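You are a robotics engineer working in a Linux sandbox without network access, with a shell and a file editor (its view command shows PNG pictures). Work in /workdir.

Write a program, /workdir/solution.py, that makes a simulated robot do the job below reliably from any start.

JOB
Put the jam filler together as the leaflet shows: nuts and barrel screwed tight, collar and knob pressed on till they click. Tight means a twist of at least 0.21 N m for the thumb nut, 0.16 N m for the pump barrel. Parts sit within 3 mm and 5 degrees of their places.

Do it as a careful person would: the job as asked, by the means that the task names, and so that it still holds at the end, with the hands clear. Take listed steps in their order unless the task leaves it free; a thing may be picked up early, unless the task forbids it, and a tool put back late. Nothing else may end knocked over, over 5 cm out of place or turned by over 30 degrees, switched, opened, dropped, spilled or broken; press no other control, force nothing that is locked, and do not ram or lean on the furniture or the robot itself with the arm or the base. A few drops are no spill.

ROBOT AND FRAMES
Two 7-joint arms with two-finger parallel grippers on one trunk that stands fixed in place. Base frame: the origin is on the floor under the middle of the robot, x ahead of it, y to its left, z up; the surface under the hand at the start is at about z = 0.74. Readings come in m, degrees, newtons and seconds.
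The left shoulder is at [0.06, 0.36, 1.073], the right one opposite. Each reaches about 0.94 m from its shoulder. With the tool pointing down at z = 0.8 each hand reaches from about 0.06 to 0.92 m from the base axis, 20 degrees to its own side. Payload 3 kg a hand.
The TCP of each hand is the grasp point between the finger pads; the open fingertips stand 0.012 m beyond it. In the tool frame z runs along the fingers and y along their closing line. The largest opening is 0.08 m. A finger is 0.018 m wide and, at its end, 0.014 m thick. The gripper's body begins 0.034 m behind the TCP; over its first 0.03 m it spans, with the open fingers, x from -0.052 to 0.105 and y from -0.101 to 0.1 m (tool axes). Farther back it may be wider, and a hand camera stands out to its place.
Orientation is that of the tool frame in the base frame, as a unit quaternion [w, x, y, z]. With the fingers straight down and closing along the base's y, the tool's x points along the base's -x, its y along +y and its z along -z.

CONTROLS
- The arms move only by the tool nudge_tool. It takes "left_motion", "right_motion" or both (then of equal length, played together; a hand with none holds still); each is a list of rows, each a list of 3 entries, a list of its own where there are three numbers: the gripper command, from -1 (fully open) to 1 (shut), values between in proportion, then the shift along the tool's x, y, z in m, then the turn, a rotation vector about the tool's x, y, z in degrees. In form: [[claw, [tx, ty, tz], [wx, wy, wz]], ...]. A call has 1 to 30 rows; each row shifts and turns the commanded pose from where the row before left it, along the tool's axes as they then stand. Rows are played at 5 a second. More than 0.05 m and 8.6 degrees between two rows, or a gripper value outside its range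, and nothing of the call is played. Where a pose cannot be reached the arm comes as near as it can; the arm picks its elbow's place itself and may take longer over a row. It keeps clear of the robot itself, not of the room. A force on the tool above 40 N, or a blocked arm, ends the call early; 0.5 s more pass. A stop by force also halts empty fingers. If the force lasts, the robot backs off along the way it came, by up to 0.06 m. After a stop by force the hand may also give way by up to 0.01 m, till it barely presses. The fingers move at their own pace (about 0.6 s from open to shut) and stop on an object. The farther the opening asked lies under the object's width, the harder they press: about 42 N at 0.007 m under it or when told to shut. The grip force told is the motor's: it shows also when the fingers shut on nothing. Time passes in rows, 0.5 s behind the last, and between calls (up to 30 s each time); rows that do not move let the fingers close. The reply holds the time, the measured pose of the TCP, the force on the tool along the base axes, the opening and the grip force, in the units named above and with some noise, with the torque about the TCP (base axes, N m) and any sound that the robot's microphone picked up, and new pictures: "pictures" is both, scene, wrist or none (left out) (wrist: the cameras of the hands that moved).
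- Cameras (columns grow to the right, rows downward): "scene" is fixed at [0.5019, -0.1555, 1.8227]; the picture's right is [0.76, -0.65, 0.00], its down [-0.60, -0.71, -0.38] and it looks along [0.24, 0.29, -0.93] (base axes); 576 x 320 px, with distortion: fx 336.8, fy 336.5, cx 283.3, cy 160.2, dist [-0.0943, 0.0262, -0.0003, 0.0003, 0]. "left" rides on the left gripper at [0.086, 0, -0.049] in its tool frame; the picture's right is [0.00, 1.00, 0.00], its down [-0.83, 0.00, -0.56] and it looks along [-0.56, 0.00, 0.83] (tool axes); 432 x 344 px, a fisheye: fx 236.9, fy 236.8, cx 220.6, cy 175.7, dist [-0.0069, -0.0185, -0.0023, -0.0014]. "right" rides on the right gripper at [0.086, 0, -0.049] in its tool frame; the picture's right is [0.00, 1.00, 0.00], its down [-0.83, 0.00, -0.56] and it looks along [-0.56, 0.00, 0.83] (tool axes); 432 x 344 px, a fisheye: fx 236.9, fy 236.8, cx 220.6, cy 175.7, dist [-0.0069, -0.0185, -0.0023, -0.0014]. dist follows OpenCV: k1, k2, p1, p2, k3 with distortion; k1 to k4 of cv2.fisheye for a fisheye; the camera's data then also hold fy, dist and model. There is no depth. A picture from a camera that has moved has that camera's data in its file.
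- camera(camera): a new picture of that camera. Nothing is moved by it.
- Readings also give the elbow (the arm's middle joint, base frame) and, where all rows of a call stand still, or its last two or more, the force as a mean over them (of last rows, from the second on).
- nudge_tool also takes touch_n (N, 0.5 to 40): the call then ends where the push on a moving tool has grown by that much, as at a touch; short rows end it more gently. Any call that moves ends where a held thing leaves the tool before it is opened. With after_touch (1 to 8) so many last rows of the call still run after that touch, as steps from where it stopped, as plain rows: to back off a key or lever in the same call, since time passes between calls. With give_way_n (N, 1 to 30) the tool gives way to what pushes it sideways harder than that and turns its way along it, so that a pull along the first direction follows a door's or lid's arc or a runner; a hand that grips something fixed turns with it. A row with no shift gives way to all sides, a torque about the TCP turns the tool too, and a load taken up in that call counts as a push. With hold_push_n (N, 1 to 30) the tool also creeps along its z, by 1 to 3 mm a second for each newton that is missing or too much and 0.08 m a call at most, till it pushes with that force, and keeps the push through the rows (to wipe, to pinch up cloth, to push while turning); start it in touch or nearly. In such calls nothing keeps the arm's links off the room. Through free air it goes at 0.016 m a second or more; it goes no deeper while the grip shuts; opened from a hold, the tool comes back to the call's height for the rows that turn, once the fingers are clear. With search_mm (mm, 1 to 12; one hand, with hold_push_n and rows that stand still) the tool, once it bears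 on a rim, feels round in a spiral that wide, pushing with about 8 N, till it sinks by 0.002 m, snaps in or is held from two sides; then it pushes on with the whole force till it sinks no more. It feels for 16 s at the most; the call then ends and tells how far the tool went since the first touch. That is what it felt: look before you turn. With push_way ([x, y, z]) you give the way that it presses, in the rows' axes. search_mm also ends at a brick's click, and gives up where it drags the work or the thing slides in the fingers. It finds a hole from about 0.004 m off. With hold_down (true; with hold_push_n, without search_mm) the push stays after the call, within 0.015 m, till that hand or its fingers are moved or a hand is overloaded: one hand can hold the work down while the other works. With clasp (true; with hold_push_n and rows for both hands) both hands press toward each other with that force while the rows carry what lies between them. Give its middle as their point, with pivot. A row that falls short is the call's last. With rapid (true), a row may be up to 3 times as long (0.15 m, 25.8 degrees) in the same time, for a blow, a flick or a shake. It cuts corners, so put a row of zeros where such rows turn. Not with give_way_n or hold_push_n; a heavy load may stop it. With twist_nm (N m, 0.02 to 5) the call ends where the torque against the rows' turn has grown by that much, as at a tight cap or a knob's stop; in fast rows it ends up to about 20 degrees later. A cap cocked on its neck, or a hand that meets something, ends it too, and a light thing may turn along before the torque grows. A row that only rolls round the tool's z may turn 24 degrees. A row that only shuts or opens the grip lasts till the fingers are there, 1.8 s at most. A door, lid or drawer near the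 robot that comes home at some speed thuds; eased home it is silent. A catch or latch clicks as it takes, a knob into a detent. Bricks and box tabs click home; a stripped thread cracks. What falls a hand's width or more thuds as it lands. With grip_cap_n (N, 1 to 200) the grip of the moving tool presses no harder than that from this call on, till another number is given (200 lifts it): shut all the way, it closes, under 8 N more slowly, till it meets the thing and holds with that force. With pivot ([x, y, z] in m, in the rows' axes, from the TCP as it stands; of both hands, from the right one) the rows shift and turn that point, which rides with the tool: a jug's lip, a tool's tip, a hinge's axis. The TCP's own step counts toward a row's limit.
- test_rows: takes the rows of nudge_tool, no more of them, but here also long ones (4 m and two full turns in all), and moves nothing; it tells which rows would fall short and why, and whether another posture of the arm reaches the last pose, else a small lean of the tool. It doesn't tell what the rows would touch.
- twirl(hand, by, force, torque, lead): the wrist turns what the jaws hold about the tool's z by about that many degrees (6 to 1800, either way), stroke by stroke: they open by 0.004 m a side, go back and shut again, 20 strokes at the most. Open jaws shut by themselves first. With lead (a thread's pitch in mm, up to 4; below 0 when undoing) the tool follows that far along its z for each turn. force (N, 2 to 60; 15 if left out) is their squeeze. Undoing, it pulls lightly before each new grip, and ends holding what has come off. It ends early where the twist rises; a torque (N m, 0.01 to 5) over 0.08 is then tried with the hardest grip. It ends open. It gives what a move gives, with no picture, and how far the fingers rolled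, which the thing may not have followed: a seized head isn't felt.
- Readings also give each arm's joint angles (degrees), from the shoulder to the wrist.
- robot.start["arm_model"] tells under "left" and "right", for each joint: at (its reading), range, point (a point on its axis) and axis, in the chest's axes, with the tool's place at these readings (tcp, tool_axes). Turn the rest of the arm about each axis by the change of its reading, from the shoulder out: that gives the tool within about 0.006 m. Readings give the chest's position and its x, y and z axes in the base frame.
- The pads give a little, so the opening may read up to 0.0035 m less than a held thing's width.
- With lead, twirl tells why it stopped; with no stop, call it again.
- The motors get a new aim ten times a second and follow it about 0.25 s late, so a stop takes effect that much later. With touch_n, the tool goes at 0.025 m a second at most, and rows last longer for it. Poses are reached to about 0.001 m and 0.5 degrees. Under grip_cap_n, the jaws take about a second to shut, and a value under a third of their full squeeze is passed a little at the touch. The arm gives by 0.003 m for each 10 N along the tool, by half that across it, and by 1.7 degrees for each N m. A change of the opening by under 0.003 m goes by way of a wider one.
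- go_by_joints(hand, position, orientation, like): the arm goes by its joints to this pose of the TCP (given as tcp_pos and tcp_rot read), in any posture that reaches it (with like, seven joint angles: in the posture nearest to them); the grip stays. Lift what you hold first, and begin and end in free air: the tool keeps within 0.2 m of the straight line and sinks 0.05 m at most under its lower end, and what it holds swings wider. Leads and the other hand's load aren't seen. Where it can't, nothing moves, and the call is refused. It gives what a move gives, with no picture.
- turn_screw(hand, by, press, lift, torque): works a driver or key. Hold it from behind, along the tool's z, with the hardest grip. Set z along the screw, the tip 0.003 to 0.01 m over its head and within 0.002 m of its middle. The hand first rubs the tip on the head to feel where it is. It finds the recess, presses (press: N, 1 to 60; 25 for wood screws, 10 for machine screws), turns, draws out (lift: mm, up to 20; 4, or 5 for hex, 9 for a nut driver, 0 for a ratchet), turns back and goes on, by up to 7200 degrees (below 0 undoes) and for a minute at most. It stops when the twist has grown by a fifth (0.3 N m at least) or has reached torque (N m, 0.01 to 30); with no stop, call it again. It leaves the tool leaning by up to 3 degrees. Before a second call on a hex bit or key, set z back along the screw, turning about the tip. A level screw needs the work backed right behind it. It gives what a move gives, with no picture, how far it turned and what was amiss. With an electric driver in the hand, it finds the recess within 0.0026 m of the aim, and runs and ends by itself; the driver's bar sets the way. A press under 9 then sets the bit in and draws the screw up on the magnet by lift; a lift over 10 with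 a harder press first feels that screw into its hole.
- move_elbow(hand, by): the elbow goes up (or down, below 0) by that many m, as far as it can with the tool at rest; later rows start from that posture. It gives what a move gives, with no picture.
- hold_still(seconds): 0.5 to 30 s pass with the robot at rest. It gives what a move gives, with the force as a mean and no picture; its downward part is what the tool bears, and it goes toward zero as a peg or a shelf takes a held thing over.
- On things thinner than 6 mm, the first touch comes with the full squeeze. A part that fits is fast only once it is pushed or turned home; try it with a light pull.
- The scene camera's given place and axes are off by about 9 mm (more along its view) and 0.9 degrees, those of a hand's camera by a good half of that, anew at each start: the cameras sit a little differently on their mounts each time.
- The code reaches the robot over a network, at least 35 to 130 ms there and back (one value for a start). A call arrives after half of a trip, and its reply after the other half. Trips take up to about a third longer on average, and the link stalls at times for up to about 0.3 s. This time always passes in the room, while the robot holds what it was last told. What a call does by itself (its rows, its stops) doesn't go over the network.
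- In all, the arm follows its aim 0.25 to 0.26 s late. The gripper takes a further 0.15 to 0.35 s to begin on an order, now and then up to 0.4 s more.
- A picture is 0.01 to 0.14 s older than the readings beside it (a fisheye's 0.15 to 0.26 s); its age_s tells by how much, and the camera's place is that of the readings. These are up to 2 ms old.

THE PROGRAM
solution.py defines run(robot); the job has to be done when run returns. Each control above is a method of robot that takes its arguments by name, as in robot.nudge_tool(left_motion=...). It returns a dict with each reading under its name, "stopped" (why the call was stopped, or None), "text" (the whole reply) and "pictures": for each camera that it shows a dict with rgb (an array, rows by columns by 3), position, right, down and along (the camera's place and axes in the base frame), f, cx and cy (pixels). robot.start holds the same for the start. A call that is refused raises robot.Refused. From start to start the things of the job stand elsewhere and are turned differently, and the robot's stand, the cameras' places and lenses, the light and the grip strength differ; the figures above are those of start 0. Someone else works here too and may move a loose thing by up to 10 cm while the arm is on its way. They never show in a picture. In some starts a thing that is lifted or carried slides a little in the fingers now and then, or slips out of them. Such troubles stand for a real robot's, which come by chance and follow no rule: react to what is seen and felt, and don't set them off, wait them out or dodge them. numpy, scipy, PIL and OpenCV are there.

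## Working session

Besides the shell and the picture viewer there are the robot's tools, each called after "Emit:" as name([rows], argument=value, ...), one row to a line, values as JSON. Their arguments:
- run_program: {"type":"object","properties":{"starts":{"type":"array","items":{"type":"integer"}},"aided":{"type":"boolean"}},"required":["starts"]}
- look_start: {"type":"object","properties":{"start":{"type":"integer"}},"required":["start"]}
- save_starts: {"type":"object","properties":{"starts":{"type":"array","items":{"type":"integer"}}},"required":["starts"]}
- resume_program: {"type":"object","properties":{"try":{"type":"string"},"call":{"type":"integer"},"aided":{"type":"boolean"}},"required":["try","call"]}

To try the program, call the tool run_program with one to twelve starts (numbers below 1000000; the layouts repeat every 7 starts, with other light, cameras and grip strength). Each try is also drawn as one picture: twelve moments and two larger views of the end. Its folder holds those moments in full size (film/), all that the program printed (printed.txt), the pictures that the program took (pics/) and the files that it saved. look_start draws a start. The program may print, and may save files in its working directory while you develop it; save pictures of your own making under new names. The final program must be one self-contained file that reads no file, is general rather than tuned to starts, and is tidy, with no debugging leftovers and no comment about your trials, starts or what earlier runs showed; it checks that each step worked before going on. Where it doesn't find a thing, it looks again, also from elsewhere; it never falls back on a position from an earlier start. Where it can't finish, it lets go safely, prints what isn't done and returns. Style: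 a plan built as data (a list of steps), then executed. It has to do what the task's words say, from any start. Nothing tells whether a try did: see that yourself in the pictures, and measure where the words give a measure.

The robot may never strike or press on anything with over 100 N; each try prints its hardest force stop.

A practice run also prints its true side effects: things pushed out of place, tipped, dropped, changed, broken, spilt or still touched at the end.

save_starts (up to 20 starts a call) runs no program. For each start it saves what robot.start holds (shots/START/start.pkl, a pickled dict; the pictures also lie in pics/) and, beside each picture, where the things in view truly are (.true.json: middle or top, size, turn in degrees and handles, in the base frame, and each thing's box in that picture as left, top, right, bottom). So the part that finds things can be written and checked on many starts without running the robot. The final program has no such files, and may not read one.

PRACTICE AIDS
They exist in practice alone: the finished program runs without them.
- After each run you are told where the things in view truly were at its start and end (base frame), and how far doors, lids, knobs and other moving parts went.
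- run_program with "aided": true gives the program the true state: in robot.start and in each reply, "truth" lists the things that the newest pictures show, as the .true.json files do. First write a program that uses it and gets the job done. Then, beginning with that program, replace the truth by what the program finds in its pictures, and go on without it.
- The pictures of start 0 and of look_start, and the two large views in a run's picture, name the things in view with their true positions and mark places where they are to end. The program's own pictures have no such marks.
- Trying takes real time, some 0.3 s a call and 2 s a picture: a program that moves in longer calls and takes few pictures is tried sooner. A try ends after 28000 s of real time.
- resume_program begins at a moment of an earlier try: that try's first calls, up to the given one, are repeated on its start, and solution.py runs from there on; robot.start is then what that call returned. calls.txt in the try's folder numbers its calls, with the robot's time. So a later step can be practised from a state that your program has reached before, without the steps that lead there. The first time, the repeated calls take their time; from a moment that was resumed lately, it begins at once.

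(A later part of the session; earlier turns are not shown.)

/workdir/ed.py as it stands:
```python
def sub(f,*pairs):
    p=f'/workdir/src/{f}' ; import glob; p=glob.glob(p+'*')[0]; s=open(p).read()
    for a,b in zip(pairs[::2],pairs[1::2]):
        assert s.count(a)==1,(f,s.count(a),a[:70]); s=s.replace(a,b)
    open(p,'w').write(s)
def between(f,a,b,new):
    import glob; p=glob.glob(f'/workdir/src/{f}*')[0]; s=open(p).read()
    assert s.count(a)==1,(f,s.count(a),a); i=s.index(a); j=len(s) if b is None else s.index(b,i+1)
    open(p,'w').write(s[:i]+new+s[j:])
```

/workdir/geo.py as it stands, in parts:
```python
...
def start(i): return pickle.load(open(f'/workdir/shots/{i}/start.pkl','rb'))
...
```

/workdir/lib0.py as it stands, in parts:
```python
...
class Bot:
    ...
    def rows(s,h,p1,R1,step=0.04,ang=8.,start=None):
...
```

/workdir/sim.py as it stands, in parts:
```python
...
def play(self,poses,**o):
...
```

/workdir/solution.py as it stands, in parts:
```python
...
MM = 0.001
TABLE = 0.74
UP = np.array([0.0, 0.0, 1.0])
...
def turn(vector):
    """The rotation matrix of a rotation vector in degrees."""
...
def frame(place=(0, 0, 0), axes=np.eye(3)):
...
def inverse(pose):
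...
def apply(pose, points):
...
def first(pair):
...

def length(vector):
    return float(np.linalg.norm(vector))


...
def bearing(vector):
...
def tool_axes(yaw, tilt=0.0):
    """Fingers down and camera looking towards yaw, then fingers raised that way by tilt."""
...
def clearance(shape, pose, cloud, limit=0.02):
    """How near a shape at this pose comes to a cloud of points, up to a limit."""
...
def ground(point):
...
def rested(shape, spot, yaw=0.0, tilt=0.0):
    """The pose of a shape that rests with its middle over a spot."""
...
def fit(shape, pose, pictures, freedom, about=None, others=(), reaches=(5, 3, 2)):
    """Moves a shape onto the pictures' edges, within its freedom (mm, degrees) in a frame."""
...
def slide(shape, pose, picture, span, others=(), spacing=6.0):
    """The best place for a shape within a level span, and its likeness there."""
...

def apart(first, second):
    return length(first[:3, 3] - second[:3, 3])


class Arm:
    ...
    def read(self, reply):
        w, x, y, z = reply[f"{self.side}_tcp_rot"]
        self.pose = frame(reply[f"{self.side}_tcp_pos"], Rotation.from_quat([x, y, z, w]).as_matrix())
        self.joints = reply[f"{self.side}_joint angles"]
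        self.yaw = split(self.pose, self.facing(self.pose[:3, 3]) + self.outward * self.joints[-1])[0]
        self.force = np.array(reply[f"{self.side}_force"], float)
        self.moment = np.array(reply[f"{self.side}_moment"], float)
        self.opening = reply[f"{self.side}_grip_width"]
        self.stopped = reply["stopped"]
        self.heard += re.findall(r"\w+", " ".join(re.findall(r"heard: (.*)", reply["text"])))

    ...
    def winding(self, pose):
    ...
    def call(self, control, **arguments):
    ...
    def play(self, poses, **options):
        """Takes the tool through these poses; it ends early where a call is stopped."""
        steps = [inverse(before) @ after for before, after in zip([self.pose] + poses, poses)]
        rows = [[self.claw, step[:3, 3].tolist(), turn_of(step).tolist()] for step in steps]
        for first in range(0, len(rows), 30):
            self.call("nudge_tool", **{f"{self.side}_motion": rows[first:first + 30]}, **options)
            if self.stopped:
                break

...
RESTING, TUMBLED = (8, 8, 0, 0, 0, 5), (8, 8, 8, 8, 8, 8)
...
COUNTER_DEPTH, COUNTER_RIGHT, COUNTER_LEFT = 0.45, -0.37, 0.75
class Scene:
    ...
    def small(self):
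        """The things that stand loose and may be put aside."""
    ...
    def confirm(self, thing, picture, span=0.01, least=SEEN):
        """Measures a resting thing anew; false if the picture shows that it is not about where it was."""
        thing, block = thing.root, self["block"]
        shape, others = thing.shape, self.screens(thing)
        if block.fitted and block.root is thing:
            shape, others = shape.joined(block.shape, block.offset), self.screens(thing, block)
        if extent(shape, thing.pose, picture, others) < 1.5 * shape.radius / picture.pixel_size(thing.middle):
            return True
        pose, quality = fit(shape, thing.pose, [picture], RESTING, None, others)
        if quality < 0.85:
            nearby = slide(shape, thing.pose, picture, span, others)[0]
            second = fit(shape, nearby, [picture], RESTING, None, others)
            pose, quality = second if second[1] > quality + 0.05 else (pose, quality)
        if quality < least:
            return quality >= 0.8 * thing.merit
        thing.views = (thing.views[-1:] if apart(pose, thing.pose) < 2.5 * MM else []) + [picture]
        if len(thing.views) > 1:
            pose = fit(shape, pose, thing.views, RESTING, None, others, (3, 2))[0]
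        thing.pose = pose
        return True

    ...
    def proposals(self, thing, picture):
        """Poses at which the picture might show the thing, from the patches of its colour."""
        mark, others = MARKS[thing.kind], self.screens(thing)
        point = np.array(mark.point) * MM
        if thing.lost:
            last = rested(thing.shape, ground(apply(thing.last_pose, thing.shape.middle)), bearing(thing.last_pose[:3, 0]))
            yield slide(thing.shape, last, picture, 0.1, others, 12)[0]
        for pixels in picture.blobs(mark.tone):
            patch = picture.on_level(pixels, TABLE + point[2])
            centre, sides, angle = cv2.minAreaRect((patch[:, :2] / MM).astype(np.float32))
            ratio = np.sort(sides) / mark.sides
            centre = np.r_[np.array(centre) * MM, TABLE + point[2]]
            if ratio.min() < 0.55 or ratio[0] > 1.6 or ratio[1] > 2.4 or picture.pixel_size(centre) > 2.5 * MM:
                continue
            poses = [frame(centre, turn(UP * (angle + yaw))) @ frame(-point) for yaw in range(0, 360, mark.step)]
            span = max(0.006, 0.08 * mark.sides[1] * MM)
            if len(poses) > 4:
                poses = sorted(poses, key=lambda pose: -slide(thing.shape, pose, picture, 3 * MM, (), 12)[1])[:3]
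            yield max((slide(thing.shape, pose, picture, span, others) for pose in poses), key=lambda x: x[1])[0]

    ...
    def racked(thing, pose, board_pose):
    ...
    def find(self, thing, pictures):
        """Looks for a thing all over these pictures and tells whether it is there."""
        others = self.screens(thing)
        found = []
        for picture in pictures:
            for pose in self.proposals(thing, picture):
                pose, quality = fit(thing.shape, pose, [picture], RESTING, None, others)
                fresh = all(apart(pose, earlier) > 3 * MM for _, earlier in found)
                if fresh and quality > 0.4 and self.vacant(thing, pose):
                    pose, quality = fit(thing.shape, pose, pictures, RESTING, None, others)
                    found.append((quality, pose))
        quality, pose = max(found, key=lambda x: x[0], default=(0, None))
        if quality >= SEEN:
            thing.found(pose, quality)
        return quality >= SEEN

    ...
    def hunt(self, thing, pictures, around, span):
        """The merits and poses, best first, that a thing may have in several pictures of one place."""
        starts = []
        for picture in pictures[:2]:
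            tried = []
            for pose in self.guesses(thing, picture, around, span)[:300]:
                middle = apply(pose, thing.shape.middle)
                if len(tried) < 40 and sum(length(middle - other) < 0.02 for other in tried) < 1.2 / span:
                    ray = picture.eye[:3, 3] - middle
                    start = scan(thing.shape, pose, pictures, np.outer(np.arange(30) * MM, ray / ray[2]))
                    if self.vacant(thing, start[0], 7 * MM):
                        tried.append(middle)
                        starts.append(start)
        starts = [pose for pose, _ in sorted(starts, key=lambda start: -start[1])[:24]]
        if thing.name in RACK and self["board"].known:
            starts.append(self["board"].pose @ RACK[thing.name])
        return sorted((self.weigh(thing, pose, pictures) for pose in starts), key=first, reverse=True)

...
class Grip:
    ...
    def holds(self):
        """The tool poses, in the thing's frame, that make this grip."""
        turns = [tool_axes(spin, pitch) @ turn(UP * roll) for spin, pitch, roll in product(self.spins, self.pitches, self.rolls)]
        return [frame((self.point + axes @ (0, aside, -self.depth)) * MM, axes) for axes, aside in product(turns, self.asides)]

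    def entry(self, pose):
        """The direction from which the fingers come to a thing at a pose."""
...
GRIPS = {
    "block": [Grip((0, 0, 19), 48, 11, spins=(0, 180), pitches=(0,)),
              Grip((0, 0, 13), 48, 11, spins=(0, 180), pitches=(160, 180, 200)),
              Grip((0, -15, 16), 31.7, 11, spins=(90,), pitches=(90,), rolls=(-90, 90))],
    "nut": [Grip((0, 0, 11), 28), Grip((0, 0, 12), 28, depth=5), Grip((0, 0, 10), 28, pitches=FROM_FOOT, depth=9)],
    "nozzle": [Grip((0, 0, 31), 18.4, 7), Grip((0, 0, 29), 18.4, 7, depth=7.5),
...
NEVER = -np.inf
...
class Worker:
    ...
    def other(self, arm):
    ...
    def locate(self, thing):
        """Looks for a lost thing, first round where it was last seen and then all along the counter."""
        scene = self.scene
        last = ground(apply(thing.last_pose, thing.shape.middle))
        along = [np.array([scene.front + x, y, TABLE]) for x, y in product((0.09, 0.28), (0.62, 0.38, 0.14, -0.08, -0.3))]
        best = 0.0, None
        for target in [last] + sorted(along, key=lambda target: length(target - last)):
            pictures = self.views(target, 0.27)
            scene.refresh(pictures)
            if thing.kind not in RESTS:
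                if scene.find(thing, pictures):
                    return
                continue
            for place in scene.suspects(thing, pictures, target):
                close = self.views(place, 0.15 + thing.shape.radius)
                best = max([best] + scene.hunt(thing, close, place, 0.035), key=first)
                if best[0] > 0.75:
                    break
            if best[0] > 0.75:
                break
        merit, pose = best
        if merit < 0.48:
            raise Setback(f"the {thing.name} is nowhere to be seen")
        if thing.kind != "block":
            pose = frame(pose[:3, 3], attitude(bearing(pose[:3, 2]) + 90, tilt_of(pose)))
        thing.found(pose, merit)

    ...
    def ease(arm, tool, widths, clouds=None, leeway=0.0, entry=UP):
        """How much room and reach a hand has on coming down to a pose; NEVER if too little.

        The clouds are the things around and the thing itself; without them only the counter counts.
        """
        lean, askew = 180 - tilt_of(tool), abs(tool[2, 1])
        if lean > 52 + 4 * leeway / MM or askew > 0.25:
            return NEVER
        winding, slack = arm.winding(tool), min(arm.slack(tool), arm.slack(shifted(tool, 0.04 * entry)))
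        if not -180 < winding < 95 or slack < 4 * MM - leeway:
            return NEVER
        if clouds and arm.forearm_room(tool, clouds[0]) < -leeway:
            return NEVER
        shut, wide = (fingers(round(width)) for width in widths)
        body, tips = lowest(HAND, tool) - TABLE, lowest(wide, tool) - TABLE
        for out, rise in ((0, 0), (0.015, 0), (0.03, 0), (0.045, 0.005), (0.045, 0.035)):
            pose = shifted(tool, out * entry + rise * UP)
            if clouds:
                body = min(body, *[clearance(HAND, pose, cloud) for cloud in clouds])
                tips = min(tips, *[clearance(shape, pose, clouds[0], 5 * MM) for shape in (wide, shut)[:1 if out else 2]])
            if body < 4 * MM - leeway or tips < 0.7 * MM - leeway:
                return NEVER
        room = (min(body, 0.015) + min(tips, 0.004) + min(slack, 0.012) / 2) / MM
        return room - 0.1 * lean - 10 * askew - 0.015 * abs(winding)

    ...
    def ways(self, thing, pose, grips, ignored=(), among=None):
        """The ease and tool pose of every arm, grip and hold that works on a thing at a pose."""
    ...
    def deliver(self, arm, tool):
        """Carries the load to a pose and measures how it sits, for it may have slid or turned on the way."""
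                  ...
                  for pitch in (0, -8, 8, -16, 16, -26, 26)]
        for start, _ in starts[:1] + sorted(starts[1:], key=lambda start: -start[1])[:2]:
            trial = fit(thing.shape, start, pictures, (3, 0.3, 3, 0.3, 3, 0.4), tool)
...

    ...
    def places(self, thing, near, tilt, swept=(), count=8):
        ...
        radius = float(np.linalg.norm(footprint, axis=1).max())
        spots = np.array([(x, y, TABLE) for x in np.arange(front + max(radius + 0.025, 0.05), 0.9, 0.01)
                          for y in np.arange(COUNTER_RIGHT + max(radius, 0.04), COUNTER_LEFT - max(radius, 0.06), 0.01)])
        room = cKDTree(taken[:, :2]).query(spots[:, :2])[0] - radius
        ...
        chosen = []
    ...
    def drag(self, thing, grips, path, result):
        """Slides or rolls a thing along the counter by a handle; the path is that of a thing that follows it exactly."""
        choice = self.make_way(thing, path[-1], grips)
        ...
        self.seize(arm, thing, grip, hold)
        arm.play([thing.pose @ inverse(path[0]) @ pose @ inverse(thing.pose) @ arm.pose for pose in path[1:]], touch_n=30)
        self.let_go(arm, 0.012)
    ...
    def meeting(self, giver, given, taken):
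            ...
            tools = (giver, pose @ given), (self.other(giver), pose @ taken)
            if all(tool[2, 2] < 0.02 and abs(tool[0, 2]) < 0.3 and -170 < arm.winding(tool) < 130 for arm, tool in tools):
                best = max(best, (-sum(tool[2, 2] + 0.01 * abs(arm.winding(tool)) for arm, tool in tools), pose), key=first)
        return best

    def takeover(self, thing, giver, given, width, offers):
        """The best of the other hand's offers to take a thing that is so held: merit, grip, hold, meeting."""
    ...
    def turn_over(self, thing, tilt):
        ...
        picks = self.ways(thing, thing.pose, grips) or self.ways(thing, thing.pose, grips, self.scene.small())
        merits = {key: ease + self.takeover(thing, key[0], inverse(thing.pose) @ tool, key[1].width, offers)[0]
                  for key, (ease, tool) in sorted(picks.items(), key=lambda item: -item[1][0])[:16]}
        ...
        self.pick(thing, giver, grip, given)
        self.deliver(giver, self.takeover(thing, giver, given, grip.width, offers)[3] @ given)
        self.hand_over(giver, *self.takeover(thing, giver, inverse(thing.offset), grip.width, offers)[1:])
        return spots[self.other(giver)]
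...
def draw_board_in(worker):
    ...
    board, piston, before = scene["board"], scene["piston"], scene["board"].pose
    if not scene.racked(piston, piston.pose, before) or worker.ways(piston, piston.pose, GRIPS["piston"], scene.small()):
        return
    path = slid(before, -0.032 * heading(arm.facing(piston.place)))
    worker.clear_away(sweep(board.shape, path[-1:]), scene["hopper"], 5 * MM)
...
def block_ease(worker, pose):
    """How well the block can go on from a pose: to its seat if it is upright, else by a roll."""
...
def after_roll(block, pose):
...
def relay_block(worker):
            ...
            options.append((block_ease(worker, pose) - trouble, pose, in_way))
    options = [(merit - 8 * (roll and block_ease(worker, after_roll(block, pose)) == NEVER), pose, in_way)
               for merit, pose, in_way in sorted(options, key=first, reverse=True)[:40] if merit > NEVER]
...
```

```bash
cd /workdir && python3 - <<'E'
from ed import sub
sub('c_','''        self.moment = np.array(reply[f"{self.side}_moment"], float)\n''','')
sub('d_','''            last = rested(thing.shape, ground(apply(thing.last_pose, thing.shape.middle)), bearing(thing.last_pose[:3, 0]))
''','''            spot = ground(apply(thing.last_pose, thing.shape.middle))
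            last = rested(thing.shape, spot, bearing(thing.last_pose[:3, 0]))
''','max((slide(thing.shape, pose, picture, span, others) for pose in poses), key=lambda x: x[1])[0]','max((slide(thing.shape, pose, picture, span, others) for pose in poses), key=second)[0]',
'max(found, key=lambda x: x[0], default=(0, None))','max(found, key=first, default=(0, None))',
'''            second = fit(shape, nearby, [picture], RESTING, None, others)
            pose, quality = second if second[1] > quality + 0.05 else (pose, quality)''','''            trial = fit(shape, nearby, [picture], RESTING, None, others)
            pose, quality = trial if trial[1] > quality + 0.05 else (pose, quality)''',
'sorted(starts, key=lambda start: -start[1])[:24]','sorted(starts, key=second, reverse=True)[:24]')
sub('a_','''def length(vector):''','''def second(pair):
    return pair[1]


def length(vector):''')
sub('c_','''def apart(first, second):
    return length(first[:3, 3] - second[:3, 3])''','''def apart(pose, other):
    return length(pose[:3, 3] - other[:3, 3])''',
'''        for first in range(0, len(rows), 30):
            self.call("nudge_tool", **{f"{self.side}_motion": rows[first:first + 30]}, **options)''','''        for played in range(0, len(rows), 30):
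            self.call("nudge_tool", **{f"{self.side}_motion": rows[played:played + 30]}, **options)''')
sub('e_','''        turns = [tool_axes(spin, pitch) @ turn(UP * roll) for spin, pitch, roll in product(self.spins, self.pitches, self.rolls)]
        return [frame((self.point + axes @ (0, aside, -self.depth)) * MM, axes) for axes, aside in product(turns, self.asides)]''',
'''        turns = [tool_axes(spin, pitch) @ turn(UP * roll)
                 for spin, pitch, roll in product(self.spins, self.pitches, self.rolls)]
        return [frame((self.point + axes @ (0, aside, -self.depth)) * MM, axes)
                for axes, aside in product(turns, self.asides)]''',
'''        along = [np.array([scene.front + x, y, TABLE]) for x, y in product((0.09, 0.28), (0.62, 0.38, 0.14, -0.08, -0.3))]''',
'''        along = [np.array([scene.front + x, y, TABLE])
                 for x, y in product((0.09, 0.28), (0.62, 0.38, 0.14, -0.08, -0.3))]''',
'''                tips = min(tips, *[clearance(shape, pose, clouds[0], 5 * MM) for shape in (wide, shut)[:1 if out else 2]])''',
'''                shapes = (wide,) if out else (wide, shut)
                tips = min(tips, *[clearance(shape, pose, clouds[0], 5 * MM) for shape in shapes])''',
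'''        spots = np.array([(x, y, TABLE) for x in np.arange(front + max(radius + 0.025, 0.05), 0.9, 0.01)
                          for y in np.arange(COUNTER_RIGHT + max(radius, 0.04), COUNTER_LEFT - max(radius, 0.06), 0.01)])''',
'''        xs = np.arange(front + max(radius + 0.025, 0.05), 0.9, 0.01)
        ys = np.arange(COUNTER_RIGHT + max(radius, 0.04), COUNTER_LEFT - max(radius, 0.06), 0.01)
        spots = np.array(list(product(xs, ys, [TABLE])))''',
'''"""Slides or rolls a thing along the counter by a handle; the path is that of a thing that follows it exactly."""''',
'''"""Slides or rolls a thing along the counter by a handle; the path is that of a thing that follows exactly."""''',
'''        arm.play([thing.pose @ inverse(path[0]) @ pose @ inverse(thing.pose) @ arm.pose for pose in path[1:]], touch_n=30)''',
'''        hold = inverse(thing.pose) @ arm.pose
        arm.play([thing.pose @ inverse(path[0]) @ pose @ hold for pose in path[1:]], touch_n=30)''',
'''            if all(tool[2, 2] < 0.02 and abs(tool[0, 2]) < 0.3 and -170 < arm.winding(tool) < 130 for arm, tool in tools):
                best = max(best, (-sum(tool[2, 2] + 0.01 * abs(arm.winding(tool)) for arm, tool in tools), pose), key=first)''',
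'''            if all(tool[2, 2] < 0.02 and abs(tool[0, 2]) < 0.3 and -170 < arm.winding(tool) < 130
                   for arm, tool in tools):
                strain = sum(tool[2, 2] + 0.01 * abs(arm.winding(tool)) for arm, tool in tools)
                best = max(best, (-strain, pose), key=first)''',
'def takeover(self, thing, giver,','def takeover(self, giver,',
'self.takeover(thing, key[0],','self.takeover(key[0],',
'self.takeover(thing, giver, given,','self.takeover(giver, given,',
'self.takeover(thing, giver, inverse','self.takeover(giver, inverse',
'sorted(starts[1:], key=lambda start: -start[1])[:2]','sorted(starts[1:], key=second, reverse=True)[:2]')
sub('f_','''    if not scene.racked(piston, piston.pose, before) or worker.ways(piston, piston.pose, GRIPS["piston"], scene.small()):
        return
''','''    if not scene.racked(piston, piston.pose, before):
        return
    if worker.ways(piston, piston.pose, GRIPS["piston"], scene.small()):
        return
''','''    options = [(merit - 8 * (roll and block_ease(worker, after_roll(block, pose)) == NEVER), pose, in_way)''','''    options = [(merit - 8 * (roll and block_ease(worker, after_roll(block, pose)) == NEVER), pose, in_way)''')
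E
python3 build.py final; awk 'length>120{print FILENAME": "FNR": "length}' solution.py; grep -n "\bsecond\b\|\.moment\|\.force" solution.py; grep -n "\bfirst\b" solution.py | grep -v "key=first\|\"\"\"" ; python3 -c "import solution; print(len(solution.PLAN))"; cat sim.py | head -60
```

```text
71:def second(pair):
720:        self.force = np.array(reply[f"{self.side}_force"], float)
987:            yield max((slide(thing.shape, pose, picture, span, others) for pose in poses), key=second)[0]
1074:        starts = [pose for pose, _ in sorted(starts, key=second, reverse=True)[:24]]
1431:        for start, _ in starts[:1] + sorted(starts[1:], key=second, reverse=True)[:2]:
67:def first(pair):
18
"""planning without physics or vision: python3 sim.py first last [v]"""
import os; os.environ['OMP_NUM_THREADS']=os.environ['OPENBLAS_NUM_THREADS']='1'
import off
from off import *
G=off.__dict__
LOG=[]
def trace(*a): LOG.append(' '.join(str(round(x,1) if isinstance(x,float) else x) for x in a))
G['trace']=trace; G['tell']=lambda *a:None; G['DEV']={}
def play(self,poses,**o):
    for p in poses:
        if self.slack(p)<-0.001: trace('REACH',self.side,self.slack(p)*1e3); break
    self.pose=poses[-1]; self.stopped=None; self.yaw=self.yaw_for(self.pose)
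    if 'touch_n' in o: self.heard.append('snap')
class Pic: number=0
Arm.play=play; Arm.call=lambda self,c,**k:setattr(self,'stopped','torque asked' if c=='twirl' else None); Arm.look=lambda s:Pic()
def grip(self,o): self.opening=o or self.next_width
Arm.grip=grip
def shut_on(arm,thing,g): arm.opening=g.width*MM
Worker.shut_on=staticmethod(shut_on)
_seize=Worker.seize
def seize(self,arm,thing,g,hold):
    arm.opening=g.opening*MM; _seize(self,arm,thing,g,hold)
Worker.seize=seize
def deliver(self,arm,tool):
    self.travel(arm, arm.within_reach(shifted(tool, 0.03 * UP), 3 * MM)); arm.move(arm.within_reach(tool, MM), 0.012); return Pic(),Pic()
Worker.deliver=deliver
Worker.locate=lambda w,t:t.found(t.last_pose,1.0)
Scene.confirm=lambda *a:True; Scene.find=lambda *a:True
def insp(w,seat,short,pictures):
    next(seat_views(w,seat)) if not pictures else 0
    seat.fill(w.scene,short)
G['inspect']=insp
def feel(self,pose,force,step=0):
    if force==4 and step==4*MM: self.play([pose]); return False
    self.play([pose],touch_n=1); return True
Arm.feel=feel
def layout(i):
    L={}; nuts=[]
    for t in truths(i):
        k=KIND.get(t['name'])
        if k in('base','board','block','lid','cage','collar','knob'): L[k]=(*t['centre'][:2],t['yaw'])
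        if k=='nut' and all(length(np.subtract(t['centre'][:2],n[:2]))>0.01 for n in nuts): nuts.append((*t['centre'][:2],0))
    L.setdefault('board',(0.798,-0.126,-87))
    nuts.sort(); L['right nut'],L['left nut']=nuts[:2]
    return L
LAY=[layout(i) for i in range(7)]
def world(seed):
    rng=np.random.default_rng(seed); W=Worker(FakeRobot(seed%7)); sc=W.scene; sc.front=0.545
    for n in LOOSE:
        t=sc[n]; A=np.array([l[n] for l in LAY]); lo,hi=A.min(0),A.max(0); pad=(hi-lo)*0.15
        for _ in range(500):
            x,y,yaw=LAY[seed][n] if seed<7 else rng.uniform(lo-pad,hi+pad)
            pose=rested(t.shape,np.array([x,y,TABLE]),yaw)
            if seed<7 or (clearance(t.shape,pose,sc.cloud())>0.012 and sc.vacant(t,pose) and apply(pose,t.shape.corners)[:,0].min()>0.56): break
        t.pose=pose
    for n,h in RACK.items(): sc[n].pose=sc['board'].pose@h
    return W
def play_plan(W,lo=2,hi=99):
    for n,step in enumerate(PLAN):
        if n<lo or n>hi: continue
```

```bash
cd /workdir && python3 - <<'E'
from ed import sub
sub('c_','''        self.force = np.array(reply[f"{self.side}_force"], float)\n''','')
E
grep -n "\.force\|\.moment" src/* ; grep -n "takeover" *.py exp/*.py | grep -v solution; head -30 off.py; python3 build.py final; (timeout 500 python3 sim.py 0 3 & timeout 500 python3 sim4.py 0 2; wait) 2>&1 | tail -20
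```

```text
"""offline helpers: load program parts and old pictures"""
import glob, pickle, json, sys, time
import numpy as np, cv2
np.set_printoptions(suppress=True,precision=4,linewidth=200)
def log(*a,**k): pass
def trace(*a,**k): pass
def tell(*a,**k): pass
DEV={'truth':[]}
for f in ['a_geometry','b_vision','c_motion','d_search','e_handling','f_job']:
    try: src=open(f'/workdir/src/{f}.py').read()
    except FileNotFoundError: continue
    exec(compile(src,f'/workdir/src/{f}.py','exec'))
from geo import save, grid, pk
class FakeArm:
    def __init__(s,mount=None): s.mount=np.eye(4) if mount is None else mount
def qpose(r,h):
    q=r[h+'_tcp_rot']; return frame(r[h+'_tcp_pos'],Rotation.from_quat([q[1],q[2],q[3],q[0]]).as_matrix())
def oldpic(run,n,arm,h='left'):
    d=pk(glob.glob(f'/workdir/runs/{run}_*/{n}.pkl')[0]); r=d['last']
    p=Picture(d['pic'],arm,[(hand_shapes(r[h+'_grip_width'])[0],qpose(r,h))]); p.raw=d['pic']['rgb']; return p
def overlay(pic,items,size=480,pad=15,others=(),whole=False):
    U=[]
    for shape,pose in items:
        for t,X,px,n in outline(shape,pose,pic,others,2): U.append(px)
    U=np.vstack(U) if U else np.array([[0,0],[432,344.]]); lo,hi=U.min(0),U.max(0)
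    if whole: lo,hi=np.array([15,0]),np.array([417,344])
    m=(lo+hi)/2; half=(hi-lo).max()/2+pad; k=size/2/half
    M=np.array([[-k,0,size/2+k*m[0]],[0,-k,size/2+k*m[1]]]); im=cv2.warpAffine(pic.raw,M,(size,size),flags=cv2.INTER_CUBIC)
    for q in U@M[:,:2].T+M[:,2]: cv2.circle(im,tuple((q*16).astype(int)),10,(0,255,255),-1,cv2.LINE_AA,4)
    return im
0 ok 15s ['right nut 42'] aside collar [0.611; aside right nut; aside lid [0.679
0 True 46 aside collar [0.611 0.09  0.74 ] [ 0.595 -0.03   0.74 ]; aside right nut [0.647 0.26  0.74 ] [0.605 0.34  0.74 ]; aside lid [0.679 0.439 0.74 ] [0.6199 0.5399 0.74  ]; aside hopper [ 0.8492 -0.2303  0.746 ] [ 0.618 -0.252  0.74 ]; aside hopper [ 0.618 -0.252  0.74 ] [ 0.618 -0.182  0.74 ]
1 ok 57s ['left nut 180', 'right nut 180', 'cage 180', 'collar 180'] aside cage [0.7941; stopover left nut; stopover left nut; stopover left nut; stopover left nut; stopover left nut; stopover left nut; stopover left nut; stopover left nut; shove left nut left [-0.05  0.    0.  ] 15; stopover left nut; turn over left; stopover right nut; turn over right
1 True 23 aside right nut [0.7   0.338 0.74 ] [0.725 0.35  0.74 ]; aside cage [0.775 0.49  0.74 ] [0.775 0.59  0.74 ]; aside hopper [ 0.8416 -0.1938  0.746 ] [ 0.638 -0.322  0.74 ]
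2 True 22 aside right nut [0.658 0.296 0.74 ] [0.605 0.34  0.74 ]; aside hopper [ 0.8628 -0.1967  0.746 ] [ 0.628 -0.212  0.74 ]
3 True 27 aside left nut [0.827 0.455 0.74 ] [0.735 0.36  0.74 ]; aside right nut [0.823 0.393 0.74 ] [0.785 0.29  0.74 ]; aside hopper [ 0.8428 -0.1647  0.746 ] [ 0.838 -0.322  0.74 ]
```

```bash
cd /workdir && python3 build.py final && cp -r src tmp/src_029 && cp solution.py tmp/solution_029.py
```

```text
(no output)
```

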